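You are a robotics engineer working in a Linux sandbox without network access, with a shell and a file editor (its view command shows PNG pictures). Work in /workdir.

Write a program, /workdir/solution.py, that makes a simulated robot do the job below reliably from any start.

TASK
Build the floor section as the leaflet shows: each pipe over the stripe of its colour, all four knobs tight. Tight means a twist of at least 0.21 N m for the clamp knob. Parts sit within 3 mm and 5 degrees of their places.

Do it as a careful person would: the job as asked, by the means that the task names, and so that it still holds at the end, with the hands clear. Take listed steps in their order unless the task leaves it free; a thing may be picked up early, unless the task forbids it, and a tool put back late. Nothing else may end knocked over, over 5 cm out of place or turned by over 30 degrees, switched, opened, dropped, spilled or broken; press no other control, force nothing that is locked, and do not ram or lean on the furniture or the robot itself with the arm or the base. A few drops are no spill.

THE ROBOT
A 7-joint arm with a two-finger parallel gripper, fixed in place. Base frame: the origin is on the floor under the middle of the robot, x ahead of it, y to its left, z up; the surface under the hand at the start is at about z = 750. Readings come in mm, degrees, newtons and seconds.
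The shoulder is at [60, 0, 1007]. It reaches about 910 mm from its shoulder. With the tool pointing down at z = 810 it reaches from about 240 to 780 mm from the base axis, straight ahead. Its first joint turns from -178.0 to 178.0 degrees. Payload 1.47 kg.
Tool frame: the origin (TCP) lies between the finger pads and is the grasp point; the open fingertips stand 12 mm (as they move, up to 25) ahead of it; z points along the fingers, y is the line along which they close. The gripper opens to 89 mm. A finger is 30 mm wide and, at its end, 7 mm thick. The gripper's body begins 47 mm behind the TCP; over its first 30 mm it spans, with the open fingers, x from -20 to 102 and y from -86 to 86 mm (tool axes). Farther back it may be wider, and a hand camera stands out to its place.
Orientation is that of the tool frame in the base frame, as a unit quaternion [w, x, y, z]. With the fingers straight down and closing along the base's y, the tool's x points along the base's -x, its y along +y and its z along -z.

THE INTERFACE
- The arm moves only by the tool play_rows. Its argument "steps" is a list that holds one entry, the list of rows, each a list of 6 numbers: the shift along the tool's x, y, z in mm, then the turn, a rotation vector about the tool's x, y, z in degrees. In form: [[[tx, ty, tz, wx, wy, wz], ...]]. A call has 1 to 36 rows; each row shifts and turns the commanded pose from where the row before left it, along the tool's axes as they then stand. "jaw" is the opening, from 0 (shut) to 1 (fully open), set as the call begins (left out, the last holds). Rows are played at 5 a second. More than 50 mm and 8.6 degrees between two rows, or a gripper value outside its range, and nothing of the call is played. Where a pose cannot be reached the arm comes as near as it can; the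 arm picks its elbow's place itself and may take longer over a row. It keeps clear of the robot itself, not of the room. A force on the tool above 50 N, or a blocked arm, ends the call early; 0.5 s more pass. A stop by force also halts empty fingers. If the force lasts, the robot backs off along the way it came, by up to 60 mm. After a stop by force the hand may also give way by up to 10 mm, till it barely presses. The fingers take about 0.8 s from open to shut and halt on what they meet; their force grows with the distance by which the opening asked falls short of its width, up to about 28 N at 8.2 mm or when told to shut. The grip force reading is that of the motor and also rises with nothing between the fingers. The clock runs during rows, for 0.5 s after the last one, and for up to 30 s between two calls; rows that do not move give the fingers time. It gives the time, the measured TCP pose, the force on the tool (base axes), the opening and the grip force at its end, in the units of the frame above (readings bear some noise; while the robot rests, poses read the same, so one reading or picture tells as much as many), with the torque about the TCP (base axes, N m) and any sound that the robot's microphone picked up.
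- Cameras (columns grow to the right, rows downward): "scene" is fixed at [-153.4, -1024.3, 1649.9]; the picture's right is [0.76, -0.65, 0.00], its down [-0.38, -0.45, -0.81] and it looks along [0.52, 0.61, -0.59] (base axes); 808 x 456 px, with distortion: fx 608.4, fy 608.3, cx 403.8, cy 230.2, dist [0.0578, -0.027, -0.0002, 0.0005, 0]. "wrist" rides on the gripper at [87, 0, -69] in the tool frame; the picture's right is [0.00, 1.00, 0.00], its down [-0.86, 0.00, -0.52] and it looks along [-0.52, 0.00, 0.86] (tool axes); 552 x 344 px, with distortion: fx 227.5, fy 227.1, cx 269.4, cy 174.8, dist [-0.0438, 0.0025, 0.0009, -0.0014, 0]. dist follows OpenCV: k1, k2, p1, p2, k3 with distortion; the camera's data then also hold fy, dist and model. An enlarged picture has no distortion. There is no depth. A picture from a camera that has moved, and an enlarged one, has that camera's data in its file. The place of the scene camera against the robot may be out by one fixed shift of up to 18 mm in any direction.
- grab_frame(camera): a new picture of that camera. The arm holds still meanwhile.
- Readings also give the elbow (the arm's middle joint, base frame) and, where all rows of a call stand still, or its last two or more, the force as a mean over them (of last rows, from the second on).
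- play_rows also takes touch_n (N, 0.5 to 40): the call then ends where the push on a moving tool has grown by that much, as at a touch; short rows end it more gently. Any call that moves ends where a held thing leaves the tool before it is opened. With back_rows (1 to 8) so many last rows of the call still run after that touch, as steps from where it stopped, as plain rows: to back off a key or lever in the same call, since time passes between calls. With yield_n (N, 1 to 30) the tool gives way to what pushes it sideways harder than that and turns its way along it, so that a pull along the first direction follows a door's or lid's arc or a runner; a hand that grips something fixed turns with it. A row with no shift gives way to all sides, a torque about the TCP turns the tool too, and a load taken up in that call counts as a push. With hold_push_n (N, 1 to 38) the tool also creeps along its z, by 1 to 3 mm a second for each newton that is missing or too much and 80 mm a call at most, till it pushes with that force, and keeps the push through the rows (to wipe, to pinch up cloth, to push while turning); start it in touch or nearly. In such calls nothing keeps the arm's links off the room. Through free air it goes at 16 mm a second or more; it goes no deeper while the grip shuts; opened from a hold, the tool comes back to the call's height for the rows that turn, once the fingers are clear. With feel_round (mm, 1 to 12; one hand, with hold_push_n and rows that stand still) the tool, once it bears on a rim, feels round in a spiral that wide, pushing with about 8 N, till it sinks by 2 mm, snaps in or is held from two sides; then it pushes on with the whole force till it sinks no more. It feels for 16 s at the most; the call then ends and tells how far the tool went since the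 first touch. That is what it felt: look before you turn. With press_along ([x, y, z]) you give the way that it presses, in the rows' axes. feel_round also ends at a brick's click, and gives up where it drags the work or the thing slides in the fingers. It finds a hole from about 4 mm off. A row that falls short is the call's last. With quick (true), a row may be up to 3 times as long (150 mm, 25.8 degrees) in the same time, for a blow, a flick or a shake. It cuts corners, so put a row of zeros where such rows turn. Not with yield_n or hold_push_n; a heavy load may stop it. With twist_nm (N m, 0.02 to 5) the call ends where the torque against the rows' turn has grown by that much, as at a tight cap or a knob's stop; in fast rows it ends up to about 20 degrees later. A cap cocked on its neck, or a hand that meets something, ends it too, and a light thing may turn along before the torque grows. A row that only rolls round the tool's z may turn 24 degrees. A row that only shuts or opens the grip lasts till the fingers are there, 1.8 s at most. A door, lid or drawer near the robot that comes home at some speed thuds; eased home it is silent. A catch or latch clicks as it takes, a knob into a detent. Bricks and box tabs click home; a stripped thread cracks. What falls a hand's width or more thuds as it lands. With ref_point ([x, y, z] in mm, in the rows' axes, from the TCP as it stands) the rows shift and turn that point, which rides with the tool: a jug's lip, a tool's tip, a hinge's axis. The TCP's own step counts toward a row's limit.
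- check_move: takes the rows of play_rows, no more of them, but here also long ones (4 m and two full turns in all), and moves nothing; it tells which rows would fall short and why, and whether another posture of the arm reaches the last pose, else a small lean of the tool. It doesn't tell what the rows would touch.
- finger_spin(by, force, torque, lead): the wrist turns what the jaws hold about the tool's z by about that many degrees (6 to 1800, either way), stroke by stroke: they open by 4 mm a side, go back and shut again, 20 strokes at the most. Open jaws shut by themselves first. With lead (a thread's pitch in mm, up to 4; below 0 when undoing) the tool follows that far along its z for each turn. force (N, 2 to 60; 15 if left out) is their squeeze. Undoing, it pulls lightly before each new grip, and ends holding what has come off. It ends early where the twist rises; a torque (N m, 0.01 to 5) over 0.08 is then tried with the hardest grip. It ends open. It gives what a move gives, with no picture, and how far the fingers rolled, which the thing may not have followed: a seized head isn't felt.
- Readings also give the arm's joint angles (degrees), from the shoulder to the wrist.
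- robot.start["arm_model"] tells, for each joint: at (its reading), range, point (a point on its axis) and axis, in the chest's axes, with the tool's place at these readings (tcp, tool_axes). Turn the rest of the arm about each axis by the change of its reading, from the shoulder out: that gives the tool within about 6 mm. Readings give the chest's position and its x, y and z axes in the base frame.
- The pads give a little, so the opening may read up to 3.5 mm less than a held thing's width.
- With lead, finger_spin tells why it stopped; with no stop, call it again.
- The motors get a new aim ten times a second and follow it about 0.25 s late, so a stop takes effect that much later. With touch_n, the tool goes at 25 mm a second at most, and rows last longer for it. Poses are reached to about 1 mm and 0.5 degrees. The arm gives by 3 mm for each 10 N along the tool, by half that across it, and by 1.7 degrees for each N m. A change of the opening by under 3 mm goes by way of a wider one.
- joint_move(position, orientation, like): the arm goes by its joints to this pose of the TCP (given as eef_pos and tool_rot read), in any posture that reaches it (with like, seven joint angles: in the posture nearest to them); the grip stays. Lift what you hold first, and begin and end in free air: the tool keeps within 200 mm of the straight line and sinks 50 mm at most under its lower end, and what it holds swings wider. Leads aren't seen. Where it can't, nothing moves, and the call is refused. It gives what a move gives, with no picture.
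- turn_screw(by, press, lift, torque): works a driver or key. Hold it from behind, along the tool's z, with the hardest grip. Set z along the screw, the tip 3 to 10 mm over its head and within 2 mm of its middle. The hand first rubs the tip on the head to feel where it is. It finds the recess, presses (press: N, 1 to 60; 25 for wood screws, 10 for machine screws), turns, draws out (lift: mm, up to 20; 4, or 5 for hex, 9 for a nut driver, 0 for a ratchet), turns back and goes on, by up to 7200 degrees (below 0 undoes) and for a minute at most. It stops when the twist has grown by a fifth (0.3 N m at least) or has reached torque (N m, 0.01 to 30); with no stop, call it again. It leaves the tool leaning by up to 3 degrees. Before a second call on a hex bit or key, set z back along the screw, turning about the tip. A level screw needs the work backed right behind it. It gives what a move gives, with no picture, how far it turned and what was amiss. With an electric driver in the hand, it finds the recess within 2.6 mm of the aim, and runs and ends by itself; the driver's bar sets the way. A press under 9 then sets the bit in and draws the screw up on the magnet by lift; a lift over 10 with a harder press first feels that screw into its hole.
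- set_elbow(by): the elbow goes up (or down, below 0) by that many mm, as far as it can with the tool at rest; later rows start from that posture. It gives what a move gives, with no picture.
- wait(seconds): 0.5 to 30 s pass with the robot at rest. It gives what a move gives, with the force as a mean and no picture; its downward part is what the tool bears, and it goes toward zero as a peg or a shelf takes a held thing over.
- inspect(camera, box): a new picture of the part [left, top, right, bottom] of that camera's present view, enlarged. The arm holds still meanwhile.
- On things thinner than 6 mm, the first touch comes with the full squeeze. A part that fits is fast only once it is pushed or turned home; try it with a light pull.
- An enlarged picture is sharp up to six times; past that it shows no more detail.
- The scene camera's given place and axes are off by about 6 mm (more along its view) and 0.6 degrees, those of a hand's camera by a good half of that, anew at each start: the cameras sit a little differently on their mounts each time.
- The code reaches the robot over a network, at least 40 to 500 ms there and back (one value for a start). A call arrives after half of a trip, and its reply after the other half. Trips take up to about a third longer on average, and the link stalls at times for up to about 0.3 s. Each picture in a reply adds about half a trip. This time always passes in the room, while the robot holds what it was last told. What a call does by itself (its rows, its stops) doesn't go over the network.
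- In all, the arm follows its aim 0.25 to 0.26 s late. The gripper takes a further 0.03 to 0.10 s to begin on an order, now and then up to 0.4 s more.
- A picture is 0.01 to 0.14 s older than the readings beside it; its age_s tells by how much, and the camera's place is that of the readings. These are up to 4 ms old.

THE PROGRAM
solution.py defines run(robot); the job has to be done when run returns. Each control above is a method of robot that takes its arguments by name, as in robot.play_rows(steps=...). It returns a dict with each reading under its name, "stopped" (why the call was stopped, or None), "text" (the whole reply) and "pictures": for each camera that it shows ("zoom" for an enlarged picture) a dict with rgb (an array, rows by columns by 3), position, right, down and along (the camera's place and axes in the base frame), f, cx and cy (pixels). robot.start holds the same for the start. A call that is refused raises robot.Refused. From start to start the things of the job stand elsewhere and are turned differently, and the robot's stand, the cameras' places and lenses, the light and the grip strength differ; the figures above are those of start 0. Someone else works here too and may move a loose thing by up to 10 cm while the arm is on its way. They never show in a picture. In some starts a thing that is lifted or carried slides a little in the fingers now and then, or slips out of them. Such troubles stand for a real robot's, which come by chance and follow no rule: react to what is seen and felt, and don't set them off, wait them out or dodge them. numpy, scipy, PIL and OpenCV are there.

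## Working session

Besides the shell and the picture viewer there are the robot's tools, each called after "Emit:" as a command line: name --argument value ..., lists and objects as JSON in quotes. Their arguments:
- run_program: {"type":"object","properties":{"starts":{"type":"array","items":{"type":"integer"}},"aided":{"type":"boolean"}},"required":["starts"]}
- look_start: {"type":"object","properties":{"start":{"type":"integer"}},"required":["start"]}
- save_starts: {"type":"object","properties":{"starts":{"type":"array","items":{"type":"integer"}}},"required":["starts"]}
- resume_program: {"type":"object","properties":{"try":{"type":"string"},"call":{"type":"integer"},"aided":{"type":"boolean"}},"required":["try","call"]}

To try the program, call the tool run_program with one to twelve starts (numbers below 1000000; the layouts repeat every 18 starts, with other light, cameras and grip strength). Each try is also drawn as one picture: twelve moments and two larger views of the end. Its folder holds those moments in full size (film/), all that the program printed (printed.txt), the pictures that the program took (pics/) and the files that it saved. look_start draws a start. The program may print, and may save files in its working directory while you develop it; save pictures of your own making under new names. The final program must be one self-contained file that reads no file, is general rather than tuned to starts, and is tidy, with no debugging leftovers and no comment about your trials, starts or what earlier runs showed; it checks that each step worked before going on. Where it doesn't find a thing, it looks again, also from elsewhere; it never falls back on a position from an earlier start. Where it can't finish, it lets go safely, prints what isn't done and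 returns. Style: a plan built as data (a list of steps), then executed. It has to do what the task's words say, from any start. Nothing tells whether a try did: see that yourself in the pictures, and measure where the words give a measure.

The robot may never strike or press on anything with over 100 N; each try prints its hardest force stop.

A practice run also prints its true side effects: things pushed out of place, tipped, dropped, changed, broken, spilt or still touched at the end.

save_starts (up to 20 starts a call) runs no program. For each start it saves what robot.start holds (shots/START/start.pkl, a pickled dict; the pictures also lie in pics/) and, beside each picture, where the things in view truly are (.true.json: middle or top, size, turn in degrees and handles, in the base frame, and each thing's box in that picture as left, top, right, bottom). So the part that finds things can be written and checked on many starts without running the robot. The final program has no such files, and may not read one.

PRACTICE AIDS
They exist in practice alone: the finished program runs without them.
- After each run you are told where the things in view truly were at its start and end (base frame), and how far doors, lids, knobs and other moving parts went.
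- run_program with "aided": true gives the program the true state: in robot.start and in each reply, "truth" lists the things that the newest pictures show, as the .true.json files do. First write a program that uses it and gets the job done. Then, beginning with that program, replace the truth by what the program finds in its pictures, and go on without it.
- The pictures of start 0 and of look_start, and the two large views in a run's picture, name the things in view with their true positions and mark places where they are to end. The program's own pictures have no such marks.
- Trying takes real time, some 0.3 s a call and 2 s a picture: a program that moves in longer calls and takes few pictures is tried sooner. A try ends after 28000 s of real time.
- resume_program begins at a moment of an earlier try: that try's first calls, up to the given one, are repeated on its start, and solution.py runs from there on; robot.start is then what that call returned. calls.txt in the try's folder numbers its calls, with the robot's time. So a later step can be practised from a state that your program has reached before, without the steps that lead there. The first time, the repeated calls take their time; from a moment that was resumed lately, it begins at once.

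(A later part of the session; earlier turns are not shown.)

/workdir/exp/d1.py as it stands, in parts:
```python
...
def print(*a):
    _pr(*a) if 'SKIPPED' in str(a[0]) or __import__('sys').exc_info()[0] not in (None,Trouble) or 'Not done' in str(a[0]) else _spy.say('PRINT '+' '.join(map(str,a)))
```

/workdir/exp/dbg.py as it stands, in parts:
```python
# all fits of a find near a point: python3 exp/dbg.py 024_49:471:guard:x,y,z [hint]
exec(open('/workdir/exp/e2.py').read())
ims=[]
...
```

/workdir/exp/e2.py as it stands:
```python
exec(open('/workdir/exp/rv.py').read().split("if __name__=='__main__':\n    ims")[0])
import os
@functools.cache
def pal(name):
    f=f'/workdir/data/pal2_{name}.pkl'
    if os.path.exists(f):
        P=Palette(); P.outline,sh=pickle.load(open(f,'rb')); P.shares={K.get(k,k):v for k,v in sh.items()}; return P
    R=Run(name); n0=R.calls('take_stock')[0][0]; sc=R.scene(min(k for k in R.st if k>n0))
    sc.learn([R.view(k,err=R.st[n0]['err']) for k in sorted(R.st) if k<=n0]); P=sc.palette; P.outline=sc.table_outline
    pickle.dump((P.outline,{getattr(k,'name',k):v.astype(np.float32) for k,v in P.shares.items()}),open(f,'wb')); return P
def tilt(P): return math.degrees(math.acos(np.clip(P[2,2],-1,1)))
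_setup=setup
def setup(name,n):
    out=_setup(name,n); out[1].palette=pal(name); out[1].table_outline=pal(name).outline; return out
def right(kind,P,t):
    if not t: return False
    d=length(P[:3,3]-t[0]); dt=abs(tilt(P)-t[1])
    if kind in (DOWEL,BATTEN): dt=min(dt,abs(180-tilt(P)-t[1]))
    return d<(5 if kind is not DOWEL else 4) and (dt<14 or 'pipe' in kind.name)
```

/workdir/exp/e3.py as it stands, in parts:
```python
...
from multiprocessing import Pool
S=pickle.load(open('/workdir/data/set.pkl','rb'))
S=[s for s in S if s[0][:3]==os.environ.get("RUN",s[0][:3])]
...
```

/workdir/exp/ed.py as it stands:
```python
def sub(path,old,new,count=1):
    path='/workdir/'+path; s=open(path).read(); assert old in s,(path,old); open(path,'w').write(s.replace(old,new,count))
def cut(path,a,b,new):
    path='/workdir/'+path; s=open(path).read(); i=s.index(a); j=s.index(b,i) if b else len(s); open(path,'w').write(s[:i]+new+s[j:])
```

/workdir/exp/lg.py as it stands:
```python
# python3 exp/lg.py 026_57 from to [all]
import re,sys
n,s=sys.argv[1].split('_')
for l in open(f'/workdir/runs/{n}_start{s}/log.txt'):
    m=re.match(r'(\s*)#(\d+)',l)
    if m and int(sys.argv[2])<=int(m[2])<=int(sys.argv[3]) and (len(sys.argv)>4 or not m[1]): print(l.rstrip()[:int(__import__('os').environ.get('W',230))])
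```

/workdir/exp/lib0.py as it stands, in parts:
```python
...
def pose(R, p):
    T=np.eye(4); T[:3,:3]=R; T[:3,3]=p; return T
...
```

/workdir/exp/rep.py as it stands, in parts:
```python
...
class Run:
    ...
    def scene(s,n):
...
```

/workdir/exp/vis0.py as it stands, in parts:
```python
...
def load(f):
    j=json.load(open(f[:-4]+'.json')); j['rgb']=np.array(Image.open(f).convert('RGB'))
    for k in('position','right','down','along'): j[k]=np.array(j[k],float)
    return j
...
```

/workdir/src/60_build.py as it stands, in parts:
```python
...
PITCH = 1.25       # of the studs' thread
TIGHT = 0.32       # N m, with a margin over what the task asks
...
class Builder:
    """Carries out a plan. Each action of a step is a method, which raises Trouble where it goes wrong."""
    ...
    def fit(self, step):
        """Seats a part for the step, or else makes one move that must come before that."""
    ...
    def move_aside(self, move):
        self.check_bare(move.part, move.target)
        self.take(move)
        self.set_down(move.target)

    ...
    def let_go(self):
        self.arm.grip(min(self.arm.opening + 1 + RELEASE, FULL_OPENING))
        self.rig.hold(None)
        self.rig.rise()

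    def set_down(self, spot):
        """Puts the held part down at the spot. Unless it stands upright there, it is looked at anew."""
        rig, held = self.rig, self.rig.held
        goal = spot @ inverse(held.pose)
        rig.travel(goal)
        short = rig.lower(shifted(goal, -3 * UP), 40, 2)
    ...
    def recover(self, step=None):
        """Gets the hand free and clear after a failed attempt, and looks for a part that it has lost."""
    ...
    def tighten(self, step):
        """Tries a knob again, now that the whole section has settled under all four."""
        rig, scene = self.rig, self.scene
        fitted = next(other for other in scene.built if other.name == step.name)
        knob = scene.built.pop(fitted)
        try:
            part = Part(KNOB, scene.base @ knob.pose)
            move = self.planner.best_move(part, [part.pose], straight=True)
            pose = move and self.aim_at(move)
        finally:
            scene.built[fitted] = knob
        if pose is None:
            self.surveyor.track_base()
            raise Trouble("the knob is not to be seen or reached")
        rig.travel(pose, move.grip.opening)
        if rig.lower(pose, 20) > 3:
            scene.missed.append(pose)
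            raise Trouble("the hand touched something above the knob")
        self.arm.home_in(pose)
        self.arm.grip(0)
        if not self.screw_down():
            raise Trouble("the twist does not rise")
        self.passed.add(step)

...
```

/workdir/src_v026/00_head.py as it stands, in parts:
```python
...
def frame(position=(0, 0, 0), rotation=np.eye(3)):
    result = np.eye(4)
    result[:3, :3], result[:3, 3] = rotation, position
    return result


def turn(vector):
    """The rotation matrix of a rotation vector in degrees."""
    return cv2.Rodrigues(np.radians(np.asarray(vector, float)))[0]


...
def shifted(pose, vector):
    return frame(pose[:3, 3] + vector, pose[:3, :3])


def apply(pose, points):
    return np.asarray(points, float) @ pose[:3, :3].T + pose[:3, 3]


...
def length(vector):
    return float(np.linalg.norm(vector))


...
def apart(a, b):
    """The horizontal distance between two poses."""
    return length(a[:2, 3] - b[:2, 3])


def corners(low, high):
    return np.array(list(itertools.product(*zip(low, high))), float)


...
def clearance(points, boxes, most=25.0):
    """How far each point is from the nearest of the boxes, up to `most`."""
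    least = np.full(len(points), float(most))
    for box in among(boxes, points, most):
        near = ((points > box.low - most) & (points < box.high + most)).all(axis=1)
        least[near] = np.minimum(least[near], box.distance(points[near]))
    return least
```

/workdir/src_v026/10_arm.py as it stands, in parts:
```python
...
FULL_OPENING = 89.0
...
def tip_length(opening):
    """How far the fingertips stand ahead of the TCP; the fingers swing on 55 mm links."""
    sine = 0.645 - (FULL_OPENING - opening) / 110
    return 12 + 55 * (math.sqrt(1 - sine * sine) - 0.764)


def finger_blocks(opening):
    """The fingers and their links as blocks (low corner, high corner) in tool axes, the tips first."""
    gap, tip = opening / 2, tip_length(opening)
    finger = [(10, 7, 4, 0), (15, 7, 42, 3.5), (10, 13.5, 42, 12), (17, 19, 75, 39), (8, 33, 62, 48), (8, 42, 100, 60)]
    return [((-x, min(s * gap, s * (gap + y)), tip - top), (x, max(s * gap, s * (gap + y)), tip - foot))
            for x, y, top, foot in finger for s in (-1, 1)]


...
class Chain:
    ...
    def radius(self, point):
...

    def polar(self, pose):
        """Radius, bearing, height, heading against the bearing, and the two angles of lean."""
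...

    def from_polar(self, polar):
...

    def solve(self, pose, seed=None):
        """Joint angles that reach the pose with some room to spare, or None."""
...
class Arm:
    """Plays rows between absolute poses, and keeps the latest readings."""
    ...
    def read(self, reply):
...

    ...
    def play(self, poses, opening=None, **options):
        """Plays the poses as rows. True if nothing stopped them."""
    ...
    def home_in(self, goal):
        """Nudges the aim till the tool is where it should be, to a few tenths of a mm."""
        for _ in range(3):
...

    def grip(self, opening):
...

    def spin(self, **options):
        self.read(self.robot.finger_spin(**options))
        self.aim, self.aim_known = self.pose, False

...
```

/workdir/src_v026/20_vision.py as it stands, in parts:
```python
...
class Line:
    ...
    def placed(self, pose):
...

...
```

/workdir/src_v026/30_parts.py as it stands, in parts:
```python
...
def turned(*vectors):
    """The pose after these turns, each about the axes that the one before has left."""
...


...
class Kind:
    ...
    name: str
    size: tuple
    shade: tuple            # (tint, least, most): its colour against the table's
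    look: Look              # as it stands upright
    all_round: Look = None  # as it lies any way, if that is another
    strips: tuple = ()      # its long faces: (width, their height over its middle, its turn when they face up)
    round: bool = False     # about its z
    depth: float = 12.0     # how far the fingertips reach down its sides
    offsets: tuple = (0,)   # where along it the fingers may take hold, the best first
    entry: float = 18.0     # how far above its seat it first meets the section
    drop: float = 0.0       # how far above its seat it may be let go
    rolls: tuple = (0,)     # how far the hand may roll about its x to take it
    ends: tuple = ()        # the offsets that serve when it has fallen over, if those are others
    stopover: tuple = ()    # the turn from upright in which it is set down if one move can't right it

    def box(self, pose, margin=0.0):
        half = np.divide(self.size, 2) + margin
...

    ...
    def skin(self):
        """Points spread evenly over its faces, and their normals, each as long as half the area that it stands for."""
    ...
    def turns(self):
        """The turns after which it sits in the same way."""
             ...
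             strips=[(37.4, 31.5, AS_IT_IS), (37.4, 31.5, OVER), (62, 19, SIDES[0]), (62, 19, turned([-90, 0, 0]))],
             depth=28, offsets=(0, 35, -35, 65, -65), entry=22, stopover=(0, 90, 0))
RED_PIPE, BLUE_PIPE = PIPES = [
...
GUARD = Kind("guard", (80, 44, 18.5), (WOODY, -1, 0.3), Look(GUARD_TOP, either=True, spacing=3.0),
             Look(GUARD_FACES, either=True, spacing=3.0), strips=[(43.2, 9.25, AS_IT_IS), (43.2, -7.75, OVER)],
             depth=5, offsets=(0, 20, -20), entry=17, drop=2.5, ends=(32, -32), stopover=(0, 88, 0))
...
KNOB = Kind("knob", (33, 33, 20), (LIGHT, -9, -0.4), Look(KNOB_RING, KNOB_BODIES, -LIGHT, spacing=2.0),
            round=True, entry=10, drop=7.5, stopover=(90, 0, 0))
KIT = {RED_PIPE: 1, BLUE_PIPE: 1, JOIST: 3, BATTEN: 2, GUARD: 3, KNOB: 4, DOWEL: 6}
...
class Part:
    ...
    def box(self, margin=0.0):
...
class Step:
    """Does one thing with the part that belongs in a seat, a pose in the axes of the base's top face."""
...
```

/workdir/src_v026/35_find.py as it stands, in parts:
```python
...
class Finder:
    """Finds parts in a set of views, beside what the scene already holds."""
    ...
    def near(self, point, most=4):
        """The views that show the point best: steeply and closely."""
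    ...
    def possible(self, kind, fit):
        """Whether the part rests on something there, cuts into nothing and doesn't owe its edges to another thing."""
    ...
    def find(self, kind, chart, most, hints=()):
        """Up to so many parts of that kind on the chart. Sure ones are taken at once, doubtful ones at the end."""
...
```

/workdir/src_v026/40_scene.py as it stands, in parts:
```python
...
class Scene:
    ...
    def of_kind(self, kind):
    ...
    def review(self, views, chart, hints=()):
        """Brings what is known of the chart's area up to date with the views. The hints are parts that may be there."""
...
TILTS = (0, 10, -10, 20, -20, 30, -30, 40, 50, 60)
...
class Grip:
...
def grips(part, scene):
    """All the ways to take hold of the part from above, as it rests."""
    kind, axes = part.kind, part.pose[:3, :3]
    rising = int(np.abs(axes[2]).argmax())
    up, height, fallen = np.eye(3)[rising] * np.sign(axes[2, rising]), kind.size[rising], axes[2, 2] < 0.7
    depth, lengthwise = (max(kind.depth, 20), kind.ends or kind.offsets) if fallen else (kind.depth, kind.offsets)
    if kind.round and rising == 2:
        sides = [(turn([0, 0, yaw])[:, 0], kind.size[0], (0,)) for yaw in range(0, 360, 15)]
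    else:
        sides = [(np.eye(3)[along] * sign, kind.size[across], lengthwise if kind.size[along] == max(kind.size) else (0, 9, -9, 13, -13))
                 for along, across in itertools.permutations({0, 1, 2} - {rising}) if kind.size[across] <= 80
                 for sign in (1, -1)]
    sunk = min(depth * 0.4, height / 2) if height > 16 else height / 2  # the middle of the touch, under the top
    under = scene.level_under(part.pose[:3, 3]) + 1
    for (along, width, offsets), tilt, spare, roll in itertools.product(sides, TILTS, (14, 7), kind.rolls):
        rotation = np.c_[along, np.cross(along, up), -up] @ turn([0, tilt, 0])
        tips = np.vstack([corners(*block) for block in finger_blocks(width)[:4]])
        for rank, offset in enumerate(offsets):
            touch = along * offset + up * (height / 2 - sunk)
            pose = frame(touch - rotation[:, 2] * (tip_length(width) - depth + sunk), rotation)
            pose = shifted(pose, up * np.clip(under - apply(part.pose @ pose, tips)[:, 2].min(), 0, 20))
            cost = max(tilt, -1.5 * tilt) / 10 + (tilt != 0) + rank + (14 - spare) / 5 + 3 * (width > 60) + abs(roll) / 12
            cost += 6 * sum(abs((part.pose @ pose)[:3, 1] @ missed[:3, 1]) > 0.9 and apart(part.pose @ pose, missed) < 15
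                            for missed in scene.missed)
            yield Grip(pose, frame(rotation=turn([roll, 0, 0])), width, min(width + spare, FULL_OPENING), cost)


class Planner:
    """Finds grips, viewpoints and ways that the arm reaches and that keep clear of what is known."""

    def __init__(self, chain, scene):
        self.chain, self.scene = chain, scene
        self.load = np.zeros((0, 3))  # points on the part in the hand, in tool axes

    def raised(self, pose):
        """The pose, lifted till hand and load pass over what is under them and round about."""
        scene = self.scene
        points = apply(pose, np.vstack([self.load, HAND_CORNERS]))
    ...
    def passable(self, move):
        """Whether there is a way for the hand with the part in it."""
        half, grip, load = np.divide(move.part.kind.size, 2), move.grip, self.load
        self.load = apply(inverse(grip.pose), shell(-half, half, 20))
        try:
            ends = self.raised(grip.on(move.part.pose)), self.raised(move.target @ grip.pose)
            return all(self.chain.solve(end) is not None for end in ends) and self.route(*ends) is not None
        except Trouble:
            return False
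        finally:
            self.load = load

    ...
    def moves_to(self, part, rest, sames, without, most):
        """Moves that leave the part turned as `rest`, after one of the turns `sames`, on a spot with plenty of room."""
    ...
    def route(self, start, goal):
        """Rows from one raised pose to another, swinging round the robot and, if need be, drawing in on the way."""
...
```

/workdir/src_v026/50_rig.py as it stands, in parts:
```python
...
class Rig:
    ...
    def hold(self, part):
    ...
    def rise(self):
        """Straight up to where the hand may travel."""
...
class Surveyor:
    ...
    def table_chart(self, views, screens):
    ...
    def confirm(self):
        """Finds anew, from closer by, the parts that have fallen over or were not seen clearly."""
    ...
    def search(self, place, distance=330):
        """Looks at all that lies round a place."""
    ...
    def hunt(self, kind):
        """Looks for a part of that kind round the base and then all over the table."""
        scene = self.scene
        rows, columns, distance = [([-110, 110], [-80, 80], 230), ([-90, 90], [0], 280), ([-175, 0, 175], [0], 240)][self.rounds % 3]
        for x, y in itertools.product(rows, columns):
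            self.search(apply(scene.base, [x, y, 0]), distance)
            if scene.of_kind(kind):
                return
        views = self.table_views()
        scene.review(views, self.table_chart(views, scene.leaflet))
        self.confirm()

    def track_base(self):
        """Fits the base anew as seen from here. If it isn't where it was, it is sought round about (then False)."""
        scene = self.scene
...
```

View /workdir/pics/m.png

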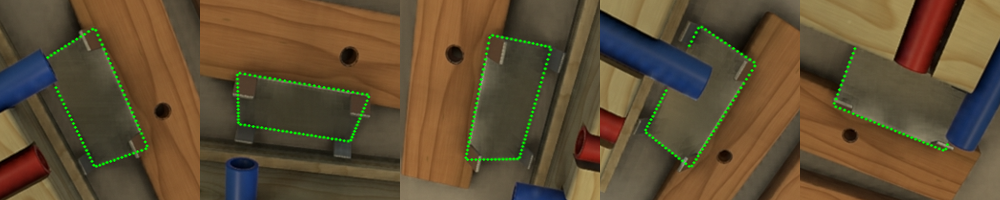

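```bash
cd /workdir; cat > exp/e4.py <<'EOF'
exec(open('/workdir/exp/e2.py').read())
from multiprocessing import Pool
S=[s for s in pickle.load(open('/workdir/data/set.pkl','rb')) if s[2][:3] in sys.argv[1:]]
def job(s):
    name,n,k,t=s; kind=K[k]; R,sc,views,chart=setup(name,n)
    F=Finder(views,sc); F.credible=lambda *a:False; F.find(kind,chart,1); F0=Finder(views,sc); out=[]
    for f in F.fits:
        if f.support>.5 and f.count>20 and F0.near(f.pose[:3,3]) and F0.possible(kind,f) and np.mean(clearance(apply(f.pose,kind.skin[0]),[p.box() for p in sc.placed(kind)])<1.5)<.4:
            out.append((f.support,f.count,f.fill,right(kind,f.pose,t),length(f.pose[:3,3]-t[0]) if t else 999,f.pose))
    return s,out
pickle.dump(Pool(2).map(job,S,1),open('/workdir/data/fits_'+'_'.join(sys.argv[1:])+'.pkl','wb'))
EOF
(SRC=/workdir/src_v026 OMP_NUM_THREADS=1 nohup python3 exp/e4.py gua joi > /tmp/e4.log 2>&1 &) ; W=250 python3 exp/lg.py 026_69 418 858 | grep -E "review|DROP|take|set_down|PRINT|aim_at" | cut -c1-240 | head -70
```

```text
#420 t763 DROPPED guard from [458.6  23.3 901.4]
#420 t763 PRINT fit guard 1: harness: the held thing left the tool
#433 t786 review 5 views at [430.1  14. ] r248 18s GONE [] UNBUILT [] NEW guard [469.2   4.3 787.8] y164 t175 0.83 TRUE-est [-0.2 -0.3  0.2] tilt 175 MISSING []
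#443 t821 review 5 views at [469.2   4.3] r165 13s GONE [] UNBUILT [] NEW guard [468.8   4.2 788.3] y-17 t175 0.85 TRUE-est [ 0.2 -0.2 -0.3] tilt 175 MISSING []
#453 t851 review 5 views at [468.8   4.2] r248 21s GONE [] UNBUILT [] NEW guard [470.3   4.3 771. ] y-17 t6 0.86 TRUE-est [-1.3 -0.3 17. ] tilt 175 MISSING []
#463 t888 review 5 views at [470.3   4.3] r165 15s GONE [] UNBUILT [] NEW guard [468.9   4.2 788.5] y-17 t175 0.74 TRUE-est [ 0.1 -0.2 -0.5] tilt 175 MISSING []
#463 t888 PRINT fit guard 1: the hand can't get at the part
#473 t921 review 5 views at [468.9   4.2] r248 19s GONE [] UNBUILT [] NEW guard [470.3   3.9 771. ] y164 t6 0.85 TRUE-est [-1.3  0.1 17. ] tilt 175 MISSING []
#473 t921 PRINT fit guard 1: the hand can't get at the part
#483 t966 review 5 views at [470.3   3.9] r248 22s GONE [] UNBUILT [] NEW guard [468.7   4.3 788.2] y-17 t175 0.63 TRUE-est [ 0.3 -0.3 -0.2] tilt 175 MISSING []
#493 t1005 review 5 views at [468.7   4.3] r165 16s GONE [] UNBUILT [] NEW guard [469.    4.3 788.1] y-17 t175 0.65 TRUE-est [ 0.  -0.3 -0.1] tilt 175 MISSING []
#493 t1005 PRINT fit guard 1: the hand can't get at the part
#503 t1038 review 5 views at [469.    4.3] r248 23s GONE [] UNBUILT [] NEW  MISSING ['guard']
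#503 t1038 PRINT fit guard 1: the hand can't get at the part
#505 t1064 aim_at guard sup 0.93 n 82
#510 t1074 take guard at [ 595.3 -341.2  759.4    0.     0.   102. ] cost 0.8 held [ -0.2   0.   27.7  -0.  179.8   0. ] TRUE-est [ 0.7  0.2 -0.4] tilt 0
#511 t1077 PRINT fit guard 1: stopped in row 7: the held thing left the tool; the commanded pose is now the measured one
#523 t1097 review 5 views at [ 552.6 -221.3] r248 17s GONE [] UNBUILT [] NEW guard [ 563.9 -153.1  759.4] y102 t180 0.85 TRUE-est [ 0.1  0.1 -0.4] tilt 180 MISSING ['guard']
#533 t1131 review 5 views at [ 563.9 -153.1] r165 15s GONE [] UNBUILT [] NEW guard [ 564.1 -153.3  759.4] y102 t180 0.84 TRUE-est [-0.1  0.3 -0.4] tilt 180 MISSING ['guard']
#535 t1149 aim_at guard sup 0.83 n 82
#541 t1161 take guard at [ 308.9 -411.3  759.4   -0.    -0.    45.5] cost 1.1 held [ -0.4   0.   27.2  -0.  179.8  -0. ] TRUE-est [ 0.1  0.3 -0.4] tilt 0
#556 t1181 PRINT fit guard 1: done
#561 t1192 aim_at guard sup 0.93 n 122
#566 t1204 take guard at [ 564.  -153.1  759.4 -113.4 -139.8    0. ] cost 7.4 held [-24.8   0.   35.9  46.4   0.  173.9] TRUE-est [ 0.   0.1 -0.4] tilt 180
#566 t1204 set_down at [ 500.  -380.   790.5   78.5   60.2  -81.3] tool [572.9 -39.  829.2 -66.  -56.8 -25.3]
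#581 t1235 review 5 views at [ 499.8 -380.9] r165 13s GONE [] UNBUILT [] NEW guard [ 486.  -433.2  759.4] y-105 t180 0.83 TRUE-est [-0.   0.2 -0.4] tilt 180 MISSING ['guard']
#586 t1259 aim_at guard sup 0.93 n 122
#592 t1271 take guard at [ 486.2 -432.9  759.4 -109.8  142.6    0. ] cost 6.1 held [ 23.3  -0.   34.8  -0.  -29.8  -0. ] TRUE-est [-0.2 -0.1 -0.4] tilt 180
#592 t1271 set_down at [ 460.  -440.   790.5    0.    88.     0. ] tool [ 581.4  -49.2  827.3 -130.8   47.   -40.7]
#607 t1301 review 5 views at [ 459.3 -439.9] r165 11s GONE [] UNBUILT [] NEW guard [ 459.2 -440.2  790.2] y-45 t90 0.73 TRUE-est [ 0.8  0.2 -0.2] tilt 90 MISSING ['guard']
#612 t1324 aim_at guard sup 0.94 n 53
#629 t1353 review 5 views at [ 459.1 -440.2] r248 12s GONE [] UNBUILT [] NEW  MISSING ['guard']
#629 t1353 PRINT fit guard 2: the fingers closed to 2 mm, not to 18
#642 t1389 review 5 views at [440.8 146.5] r210 16s GONE [] UNBUILT [] NEW  MISSING ['guard']
#653 t1423 review 5 views at [448.7 -33.1] r210 17s GONE [] UNBUILT [] NEW  MISSING ['guard']
#688 t1496 review 15 views at [515.   67.3] r365 47s GONE [] UNBUILT [] NEW guard [ 451.5 -439.6  790.2] y140 t90 0.78 TRUE-est [ 0.5 -0.4 -0.2] tilt 90 MISSING ['guard']
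#699 t1548 review 5 views at [ 451.5 -439.6] r165 11s GONE [] UNBUILT [] NEW guard [ 451.3 -439.9  790.2] y163 t90 0.77 TRUE-est [ 0.7 -0.1 -0.2] tilt 90 MISSING ['guard']
#704 t1569 aim_at guard sup 0.92 n 53
#709 t1579 take guard at [ 451.1 -439.8  790.2   -0.1   90.     0.1] cost 8.1 held [  8.4  -0.   43.9 155.8  -0.   90.1] TRUE-est [ 0.9 -0.2 -0.2] tilt 90
#709 t1579 set_down at [ 420.  -460.   759.4    0.     0.    45. ] tool [590.6 -56.  774.  101.   59.   11.5]
#712 t1586 PRINT fit guard 2: stopped in row 2: the held thing left the tool; the commanded pose is now the measured one
#726 t1610 review 5 views at [ 420. -460.] r248 13s GONE [] UNBUILT [] NEW guard [ 422.3 -452.1  759.4] y20 t0 0.98 TRUE-est [-0.3  0.1 -0.4] tilt 0 | guard [ 180.5 -268.5  759.4] y90 t0 0.82 TRUE-est [ 241.5 -183.5   -0.4] tilt 0 MISSING [
#728 t1627 aim_at guard sup 0.23 n 82
#739 t1649 review 5 views at [ 180.5 -268.5] r248 16s GONE [] UNBUILT [] NEW guard [ 406.5 -427.1  784.9] y19 t2 0.88 TRUE-est [ 15.5 -24.9 -25.9] tilt 0 MISSING []
#739 t1649 PRINT fit guard 2: the part is not where it was seen before
#741 t1669 aim_at guard sup 0.07 n 82
#752 t1688 review 5 views at [ 406.5 -427.1] r248 14s GONE [] UNBUILT [] NEW  MISSING ['guard']
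#752 t1688 PRINT fit guard 2: the part is not where it was seen before
#754 t1710 aim_at guard sup 0.87 n 82
#759 t1720 take guard at [ 422.1 -452.5  759.4   -0.     0.    19.8] cost 1.0 held [   0.    -0.    26.5 -180.     0.    -0.3] TRUE-est [-0.1  0.5 -0.4] tilt 0
#760 t1723 PRINT fit guard 2: stopped in row 9: the held thing left the tool; the commanded pose is now the measured one
#772 t1743 review 5 views at [ 500.4 -268.8] r247 20s GONE [] UNBUILT [] NEW guard [ 503.7 -192.6  769.6] y-3 t157 0.81 TRUE-est [ 0.3 -0.4 -0.6] tilt 156 MISSING ['guard']
#782 t1780 review 5 views at [ 503.7 -192.6] r165 19s GONE [('batten', [484.0, -241.0, 759.0])] UNBUILT [] NEW batten [ 483.8 -241.   759.2] y176 t0 0.80 TRUE-est [-113.8   92.    -0.2] tilt 0 | guard [ 503.7 -192.5  768.5] y-2 t157 0.84 TR
#786 t1810 aim_at guard sup 0.81 n 122
#791 t1822 take guard at [ 503.4 -192.3  768.5 -157.1    3.8    1.3] cost 3.7 held [  0.5   0.    7.8  -0.    0.  -90. ] TRUE-est [ 0.6 -0.7  0.5] tilt 156
#791 t1822 set_down at [ 500.  -400.   759.4  180.    -4.2   -0. ] tool [594.3 -42.2 767.3 -50.5   0.    0. ]
#807 t1852 review 5 views at [ 500.2 -401.4] r165 12s GONE [] UNBUILT [] NEW guard [ 500.1 -402.9  759.4] y177 t180 0.88 TRUE-est [-0.1 -0.1 -0.4] tilt 180 | guard [ 408.5 -546.4  759.4] y-180 t0 0.82 TRUE-est [ 91.5 143.4  -0.4] tilt 180 M
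#810 t1870 aim_at guard sup 0.21 n 82
#821 t1890 review 5 views at [ 408.5 -546.4] r248 22s GONE [('guard', [500.0, -403.0, 759.0])] UNBUILT [] NEW guard [ 500.5 -402.6  759.4] y178 t180 0.73 TRUE-est [-0.5 -0.4 -0.4] tilt 180 | guard [ 179.2 -407.3  759.4] y90 t0 0.74 TRUE-est
#833 t1932 review 5 views at [ 179.2 -407.3] r165 12s GONE [] UNBUILT [] NEW  MISSING ['guard']
#833 t1932 PRINT fit guard 2: the part is not where it was seen before
#837 t1952 aim_at guard sup 0.93 n 122
#842 t1963 take guard at [ 500.1 -402.9  759.4    4.6  179.9    0. ] cost 5.9 held [ 23.6  -0.   34.9 -46.4  -0.  173.9] TRUE-est [-0.1 -0.1 -0.4] tilt 180
#842 t1963 set_down at [ 480.  -400.   790.5  125.     0.   129.5] tool [ 565.8  -45.   827.7 -135.    43.9  -43.9]
#858 t1996 review 5 views at [ 481.  -400.9] r165 13s GONE [] UNBUILT [] NEW guard [ 531.7 -400.7  759.4] y180 t180 0.83 TRUE-est [ 0.3 -0.3 -0.4] tilt 180 MISSING ['guard']
#858 t1996 PRINT SKIPPED guard 2
```

```bash
cd /workdir; python3 - <<'EOF'
import glob,re,numpy as np
from scipy.spatial.transform import Rotation as Ro
vec=lambda s:np.array([float(x) for x in re.findall(r'-?\d+\.?\d*',s)])
for f in sorted(glob.glob('runs/02[1346]_*/log.txt')):
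    L=open(f).read().split('\n'); last=None
    for i,l in enumerate(L):
        m=re.match(r'#(\d+) t\d+ take guard at \[(.*?)\] cost (\S+) held \[(.*?)\]',l)
        if m: last=m
        m2=re.match(r'#(\d+) t\d+ set_down at \[(.*?)\] tool \[(.*?)\]',l)
        if m2 and last and last[1]==m2[1]:
            t0=np.degrees(np.arccos(Ro.from_rotvec(vec(last[2])[3:],degrees=True).as_matrix()[2,2])); t1=np.degrees(np.arccos(Ro.from_rotvec(vec(m2[2])[3:],degrees=True).as_matrix()[2,2]))
            if t0<5: continue
            nxt=next((x for x in L[i+1:] if re.match(r'#\d+ t\d+ (review|take|PRINT)',x)),'')
            touch=next((x for x in L[i+1:i+8] if 'touch_n' in x),'')
            r=re.search(r'NEW.*?guard \[.*?\] y\S+ t(\d+)',nxt)
            print(f[5:16],m2[1],f'{t0:.0f}->{t1:.0f} lean {np.linalg.norm(vec(m2[3])[4:]):.0f}','held',vec(last[4])[:3],'z',vec(m2[3])[2],re.search(r'\} \[.*?, .*?, (.*?)\] F(\[.*?\])',touch).groups() if touch else '','TOUCH' in touch,'=>',r[1] if r else nxt[10:40])
EOF
```

```text
021_start24 1188 154->180 lean 0 held [1.  0.  4.9] z 764.3  False => 1 PRINT fit guard 3: harness: 
021_start24 1247 180->180 lean 0 held [-32.1  -0.   14.8] z 774.1 ('774.1', '[0.0, 0.1, 0.7]') True => 180
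021_start24 1272 180->180 lean 0 held [-31.9   0.   14.9] z 774.3 ('774.2', '[-0.3, -0.1, 0.5]') True => 180
021_start24 1296 180->180 lean 0 held [-32.2  -0.   16. ] z 775.4 ('775.2', '[0.7, -0.6, 0.4]') True => 180
021_start24 1320 180->180 lean 0 held [-32.4  -0.   16.4] z 775.8 ('775.5', '[0.1, -1.2, 0.1]') True => 180
021_start24 1345 180->180 lean 0 held [-32.4   0.   16.1] z 775.4 ('775.3', '[0.5, -0.5, -1.0]') True => 180
021_start24 1369 180->180 lean 0 held [-33.    0.   14.9] z 774.3 ('774.4', '[0.1, 0.2, -0.4]') True => 180
021_start31 767 157->180 lean 0 held [0.9 0.  5.3] z 764.6  False =>  PRINT fit guard 3: harness: t
024_start46 832 180->88 lean 62 held [23.2 -0.  35. ] z 827.4 ('826.8', '[0.3, -0.2, 0.2]') True => 180
024_start46 858 180->88 lean 62 held [23.3 -0.  35.3] z 827.6 ('827.5', '[-0.2, -0.2, 0.2]') True => 180
024_start46 884 180->88 lean 62 held [23.7 -0.  35.3] z 827.9 ('828.3', '[0.5, -0.7, 0.1]') True => 180
024_start46 908 180->88 lean 62 held [24.1 -0.  35. ] z 828.2 ('827.7', '[0.5, 0.0, 0.5]') True => 180
024_start46 933 180->88 lean 62 held [24.5 -0.  35.5] z 828.7 ('828.9', '[0.5, 0.0, -0.2]') True => 90
024_start46 959 90->0 lean 60 held [ 7.   0.  42.8] z 774.8 ('774.7', '[0.8, -0.3, 1.3]') True =>  take guard at [ 620.3 -359.5 
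026_start57 532 160->160 lean 20 held [-32.5  -0.   13.5] z 786.7 ('786.1', '[0.0, 0.1, 0.7]') True => 180
026_start57 556 180->88 lean 62 held [22.9 -0.  34.8] z 826.9 ('827.6', '[0.0, 0.7, -0.2]') True => 180
026_start57 580 180->88 lean 62 held [23.9 -0.  35.3] z 828.0 ('828.8', '[0.2, 0.1, 0.3]') True => 180
026_start57 605 180->88 lean 62 held [23.6  0.  35.2] z 827.7 ('827.6', '[-0.3, -0.2, -0.5]') True => 180
026_start57 629 180->88 lean 62 held [24.3 -0.  35.6] z 828.5 ('829.1', '[0.5, 0.7, -0.1]') True => 180
026_start57 653 180->88 lean 62 held [23.6 -0.  35.4] z 827.9 ('828.5', '[-0.3, -0.7, 0.9]') True => 180
026_start57 678 180->88 lean 62 held [24.  -0.  35.4] z 828.1 ('829.4', '[-0.4, 0.6, -0.5]') True => 90
026_start60 434 180->180 lean 0 held [-31.    0.   15.7] z 775.0 ('775.2', '[0.7, -0.5, 0.9]') True => 180
026_start60 460 180->88 lean 62 held [23.4  0.  34.7] z 827.3 ('827.1', '[0.5, 0.4, 0.8]') True => 180
026_start60 487 180->88 lean 62 held [23.9  0.  35.5] z 828.2 ('828.9', '[-0.3, -0.5, 0.2]') True => 180
026_start60 513 180->180 lean 0 held [-32.7   0.   15.4] z 774.7 ('774.5', '[0.0, -0.4, 0.9]') True => 180
026_start60 540 180->88 lean 52 held [18.   0.  39.4] z 828.8 ('829.9', '[-0.3, -0.1, -0.2]') True => 90
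026_start60 565 90->0 lean 60 held [ 9.3  0.  43.8] z 773.3 ('775.0', '[0.0, -0.2, -0.2]') True =>  take guard at [ 481.1 -499.6 
026_start63 510 153->153 lean 34 held [-7.6 -0.  -0.8] z 773.9 ('774.0', '[1.1, 0.0, 0.2]') True => 180
026_start63 535 180->88 lean 62 held [24.1 -0.  35.8] z 828.2 ('830.3', '[-0.8, -0.1, -0.1]') True => 90
026_start69 566 180->88 lean 62 held [-24.8   0.   35.9] z 829.2 ('828.8', '[-0.2, -0.5, -0.4]') True => 180
026_start69 592 180->88 lean 62 held [23.3 -0.  34.8] z 827.3 ('827.4', '[-0.4, 0.8, 0.5]') True => 90
026_start69 709 90->0 lean 60 held [ 8.4 -0.  43.9] z 774.0 ('812.5', '[0.2, 0.3, -0.4]') False =>  PRINT fit guard 2: stopped in
026_start69 791 157->180 lean 0 held [0.5 0.  7.8] z 767.3 ('766.7', '[-0.3, -0.1, 0.9]') True => 180
026_start69 842 180->88 lean 62 held [23.6 -0.  34.9] z 827.7 ('827.2', '[-0.3, -0.4, -0.2]') True => 180
```

```bash
cd /workdir; python3 - <<'EOF'
exec(open('/workdir/exp/ed.py').read())
# hand model: the outer knuckles
sub('src/10_arm.py','(8, 33, 62, 48), (8, 42, 100, 60)]','(8, 33, 62, 48), (8, 57 - gap / 3, 100, 60)]')
sub('src/10_arm.py','''    def spin(self, **options):
        self.read(self.robot.finger_spin(**options))
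''','''    def spin(self, opening, **options):
        """Opens the fingers and winds the wrist back, so that the strokes keep clear of its limit; then spins."""
        self.grip(opening)
        if abs(self.joints[2]) > 40:
            self.read(self.robot.set_elbow(by=200))
        back = -75 - self.joints[6]
        self.play([self.aim @ frame(rotation=turn([0, 0, angle])) for angle in np.linspace(0, back, 2 + int(abs(back) / 20))])
        self.read(self.robot.finger_spin(**options))
''')
sub('src/60_build.py','''        self.rig.hold(None)
        for _ in range(5):
            self.arm.spin(by=1440, lead=PITCH, torque=TIGHT)
            tight = "torque asked for" in self.arm.text
            if tight:
                break
        self.rig.rise()
''','''        opening = KNOB.size[0] + 14
        self.rig.hold(None)
        for _ in range(6):
            self.arm.spin(opening, by=1440, lead=PITCH, torque=TIGHT)
            tight = "torque asked for" in self.arm.text
            if tight:
                break
        self.arm.grip(opening)
        self.rig.rise()
''')
sub('src/60_build.py','''        self.arm.home_in(pose)
        self.arm.grip(0)
''','''        self.arm.home_in(pose)
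''')
# ways to and from a leaning hand
sub('src/40_scene.py','''            return all(self.chain.solve(end) is not None for end in ends) and self.route(*ends) is not None
''','''            upright = [self.raised(self.chain.from_polar(self.chain.polar(end) * [1, 1, 1, 1, 0, 0])) for end in ends]
            return (all(self.chain.solve(end) is not None for end in ends)
                    and all(self.route(*way) is not None for way in (ends, *zip(upright, ends))))
''')
cut('src/40_scene.py','    for (along, width, offsets), tilt, spare, roll in itertools.product','\n\nclass Planner','''    for (along, width, offsets), tilt, spare, roll, depth in itertools.product(sides, TILTS, (14, 7), kind.rolls, depths):
        rotation = np.c_[along, np.cross(along, up), -up] @ turn([0, tilt, 0])
        tips = np.vstack([corners(*block) for block in finger_blocks(width)[:4]])
        sunk = min(depth * 0.4, height / 2) if height > 16 else height / 2  # the middle of the touch, under the top
        for rank, offset in enumerate(offsets):
            touch = along * offset + up * (height / 2 - sunk)
            pose = frame(touch - rotation[:, 2] * (tip_length(width) - depth + sunk), rotation)
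            pose = shifted(pose, up * np.clip(under - apply(part.pose @ pose, tips)[:, 2].min(), 0, 20))
            cost = max(tilt, -1.5 * tilt) / 10 + (tilt != 0) + rank + (14 - spare) / 5 + 3 * (width > 60) + abs(roll) / 12
            tool = part.pose @ pose
            misses = [missed for missed in scene.missed if abs(tool[:3, 1] @ missed[:3, 1]) > 0.9 and apart(tool, missed) < 15]
            if sum(np.sum(tool[:3, :3] * missed[:3, :3]) > 2.9 for missed in misses) < 2:
                yield Grip(pose, frame(rotation=turn([roll, 0, 0])), width, min(width + spare, FULL_OPENING),
                           cost + 6 * len(misses) + 8 * (depth != depths[0]))
''')
sub('src/40_scene.py','''    sunk = min(depth * 0.4, height / 2) if height > 16 else height / 2  # the middle of the touch, under the top
    under =''','''    depths = (depth, kind.shallow) if kind.shallow else (depth,)
    under =''')
sub('src/30_parts.py','''    offsets: tuple = (0,)   # where''','''    shallow: float = 0.0    # a lesser depth that will do where there is no room for that
    offsets: tuple = (0,)   # where''')
sub('src/30_parts.py','depth=28, offsets=(0, 35','depth=28, shallow=11, offsets=(0, 35')
sub('src/30_parts.py','round=True, entry=10,','round=True, shallow=7, entry=10,')
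sub('src/50_rig.py','''        scene.review(views, self.table_chart(views, scene.leaflet))
        self.confirm()
''','''        scene.review(views, self.table_chart(views, scene.leaflet))
        self.confirm()
        if not scene.of_kind(kind):
            scene.refuted.clear()
''')
EOF
grep -n "def cut" -A8 exp/ed.py; sed -n '/^def grips/,/^class Planner/p' src/40_scene.py
cat > exp/flipt.py <<'EOF'

def _dx(s,plan):
    sc,pl=s.scene,s.planner
    angles=[91.5,65,91.5,65,93,90.5]
    for st in sorted([x for x in plan if x.kind is KNOB and x.action=='fit'],key=lambda x:(sc.base@x.seat)[0,3])[:1]:
        try: s.fit(st); s.tighten(Step('tighten',st.name,st.kind,st.seat))
        except Trouble as e: print('trouble',e); s.recover()
    part=min(sc.of_kind(GUARD),key=lambda p:abs(s.arm.chain.radius(p.pose[:3,3])-560)); others=[p.pose for p in sc.of_kind(GUARD) if p is not part]
    def cur(at):
        c=[p for p in sc.of_kind(GUARD) if all(apart(p.pose,o)>15 for o in others)]
        if not c: s.surveyor.search(at); c=[p for p in sc.of_kind(GUARD) if all(apart(p.pose,o)>15 for o in others)]
        return c[0]
    tl=lambda p:round(math.degrees(math.acos(np.clip(p.pose[2,2],-1,1))))
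    def go(part,angle):
        m=next(filter(None,pl.moves_to(part,turned([0,angle,0]),GUARD.turns(),None,8)),None)
        if not m: print('   no move',tl(part),angle); return part
        try: s.move_aside(m)
        except Trouble as e: print('   trouble',e); s.recover()
        p=cur(m.target[:3,3]); print('  ',tl(part),'->',angle,'=>',tl(p),f'cost {m.cost:.0f}'); return p
    for a in angles:
        for _ in range(3):
            if tl(part)<170: part=go(part,100 if tl(part)<45 else 150)
        print('TEST',a); part=go(part,a)
Builder.execute=_dx
_sp=Arm.spin
def _sp2(s,*a,**k): _sp(s,*a,**k); print('spun',s.joints,[l for l in s.text.split('\n') if l.startswith(('stopped','fingers r'))])
Arm.spin=_sp2
EOF
sh exp/build.sh exp/log.py exp/flipt.py; cat /tmp/e4.log
```

```text
3:def cut(path,a,b,new):
4-    path='/workdir/'+path; s=open(path).read(); i=s.index(a); j=s.index(b,i) if b else len(s); open(path,'w').write(s[:i]+new+s[j:])
def grips(part, scene):
    """All the ways to take hold of the part from above, as it rests."""
    kind, axes = part.kind, part.pose[:3, :3]
    rising = int(np.abs(axes[2]).argmax())
    up, height, fallen = np.eye(3)[rising] * np.sign(axes[2, rising]), kind.size[rising], axes[2, 2] < 0.7
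    depth, lengthwise = (max(kind.depth, 20), kind.ends or kind.offsets) if fallen else (kind.depth, kind.offsets)
    if kind.round and rising == 2:
        sides = [(turn([0, 0, yaw])[:, 0], kind.size[0], (0,)) for yaw in range(0, 360, 15)]
    else:
        sides = [(np.eye(3)[along] * sign, kind.size[across], lengthwise if kind.size[along] == max(kind.size) else (0, 9, -9, 13, -13))
                 for along, across in itertools.permutations({0, 1, 2} - {rising}) if kind.size[across] <= 80
                 for sign in (1, -1)]
    depths = (depth, kind.shallow) if kind.shallow else (depth,)
    under = scene.level_under(part.pose[:3, 3]) + 1
    for (along, width, offsets), tilt, spare, roll, depth in itertools.product(sides, TILTS, (14, 7), kind.rolls, depths):
        rotation = np.c_[along, np.cross(along, up), -up] @ turn([0, tilt, 0])
        tips = np.vstack([corners(*block) for block in finger_blocks(width)[:4]])
        sunk = min(depth * 0.4, height / 2) if height > 16 else height / 2  # the middle of the touch, under the top
        for rank, offset in enumerate(offsets):
            touch = along * offset + up * (height / 2 - sunk)
            pose = frame(touch - rotation[:, 2] * (tip_length(width) - depth + sunk), rotation)
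            pose = shifted(pose, up * np.clip(under - apply(part.pose @ pose, tips)[:, 2].min(), 0, 20))
            cost = max(tilt, -1.5 * tilt) / 10 + (tilt != 0) + rank + (14 - spare) / 5 + 3 * (width > 60) + abs(roll) / 12
            tool = part.pose @ pose
            misses = [missed for missed in scene.missed if abs(tool[:3, 1] @ missed[:3, 1]) > 0.9 and apart(tool, missed) < 15]
            if sum(np.sum(tool[:3, :3] * missed[:3, :3]) > 2.9 for missed in misses) < 2:
                yield Grip(pose, frame(rotation=turn([roll, 0, 0])), width, min(width + spare, FULL_OPENING),
                           cost + 6 * len(misses) + 8 * (depth != depths[0]))


class Planner:
```

```bash
cd /workdir; cat /tmp/e4.log | tail -20; ls data; cat exp/flipt.py; wc -l src/*.py
```

```text
018_start3
019_start18
019_start19
019_start21
019_start22
019_start23
019_start24
019_start26
019_start27
019_start28
019_start30
019_start31
019_start34
020_start18
021_start18
021_start20
021_start21
021_start22
021_start24
021_start25
021_start27
021_start29
021_start31
021_start32
021_start33
021_start35
022_start18
022_start20
022_start22
022_start26
022_start31
022_start34
023_start19
023_start20
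023_start22
023_start23
023_start24
023_start26
023_start27
023_start28
023_start30
023_start32
023_start34
023_start35
024_start36
024_start37
024_start38
024_start39
024_start41
024_start43
024_start44
024_start46
024_start47
024_start49
024_start51
024_start53
026_start54
026_start55
026_start56
026_start57
026_start58
026_start60
026_start63
026_start65
026_start66
026_start68
026_start69
026_start70
pal2_021_start18.pkl
pal2_021_start20.pkl
pal2_021_start21.pkl
pal2_021_start22.pkl
pal2_021_start24.pkl
pal2_021_start25.pkl
pal2_021_start27.pkl
pal2_021_start29.pkl
pal2_021_start31.pkl
pal2_021_start32.pkl
pal2_021_start33.pkl
pal2_021_start35.pkl
pal2_023_start19.pkl
pal2_023_start20.pkl
pal2_023_start22.pkl
pal2_023_start23.pkl
pal2_023_start24.pkl
pal2_023_start26.pkl
pal2_023_start27.pkl
pal2_023_start28.pkl
pal2_023_start30.pkl
pal2_023_start32.pkl
pal2_023_start34.pkl
pal2_023_start35.pkl
pal2_024_start36.pkl
pal2_024_start37.pkl
pal2_024_start38.pkl
pal2_024_start44.pkl
pal2_024_start46.pkl
pal2_024_start47.pkl
pal2_024_start49.pkl
pal2_024_start51.pkl
pal2_024_start53.pkl
pal2_026_start55.pkl
pal2_026_start66.pkl
pal2_026_start68.pkl
pal2_026_start70.pkl
res0.pkl
res1.pkl
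set.pkl

def _dx(s,plan):
    sc,pl=s.scene,s.planner
    angles=[91.5,65,91.5,65,93,90.5]
    for st in sorted([x for x in plan if x.kind is KNOB and x.action=='fit'],key=lambda x:(sc.base@x.seat)[0,3])[:1]:
        try: s.fit(st); s.tighten(Step('tighten',st.name,st.kind,st.seat))
        except Trouble as e: print('trouble',e); s.recover()
    part=min(sc.of_kind(GUARD),key=lambda p:abs(s.arm.chain.radius(p.pose[:3,3])-560)); others=[p.pose for p in sc.of_kind(GUARD) if p is not part]
    def cur(at):
        c=[p for p in sc.of_kind(GUARD) if all(apart(p.pose,o)>15 for o in others)]
        if not c: s.surveyor.search(at); c=[p for p in sc.of_kind(GUARD) if all(apart(p.pose,o)>15 for o in others)]
        return c[0]
    tl=lambda p:round(math.degrees(math.acos(np.clip(p.pose[2,2],-1,1))))
    def go(part,angle):
        m=next(filter(None,pl.moves_to(part,turned([0,angle,0]),GUARD.turns(),None,8)),None)
        if not m: print('   no move',tl(part),angle); return part
        try: s.move_aside(m)
        except Trouble as e: print('   trouble',e); s.recover()
        p=cur(m.target[:3,3]); print('  ',tl(part),'->',angle,'=>',tl(p),f'cost {m.cost:.0f}'); return p
    for a in angles:
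        for _ in range(3):
            if tl(part)<170: part=go(part,100 if tl(part)<45 else 150)
        print('TEST',a); part=go(part,a)
Builder.execute=_dx
_sp=Arm.spin
def _sp2(s,*a,**k): _sp(s,*a,**k); print('spun',s.joints,[l for l in s.text.split('\n') if l.startswith(('stopped','fingers r'))])
Arm.spin=_sp2
   167 src/00_head.py
   181 src/10_arm.py
   278 src/20_vision.py
   216 src/30_parts.py
   131 src/33_colour.py
   370 src/35_find.py
   474 src/40_scene.py
   288 src/50_rig.py
   442 src/60_build.py
  2547 total
```

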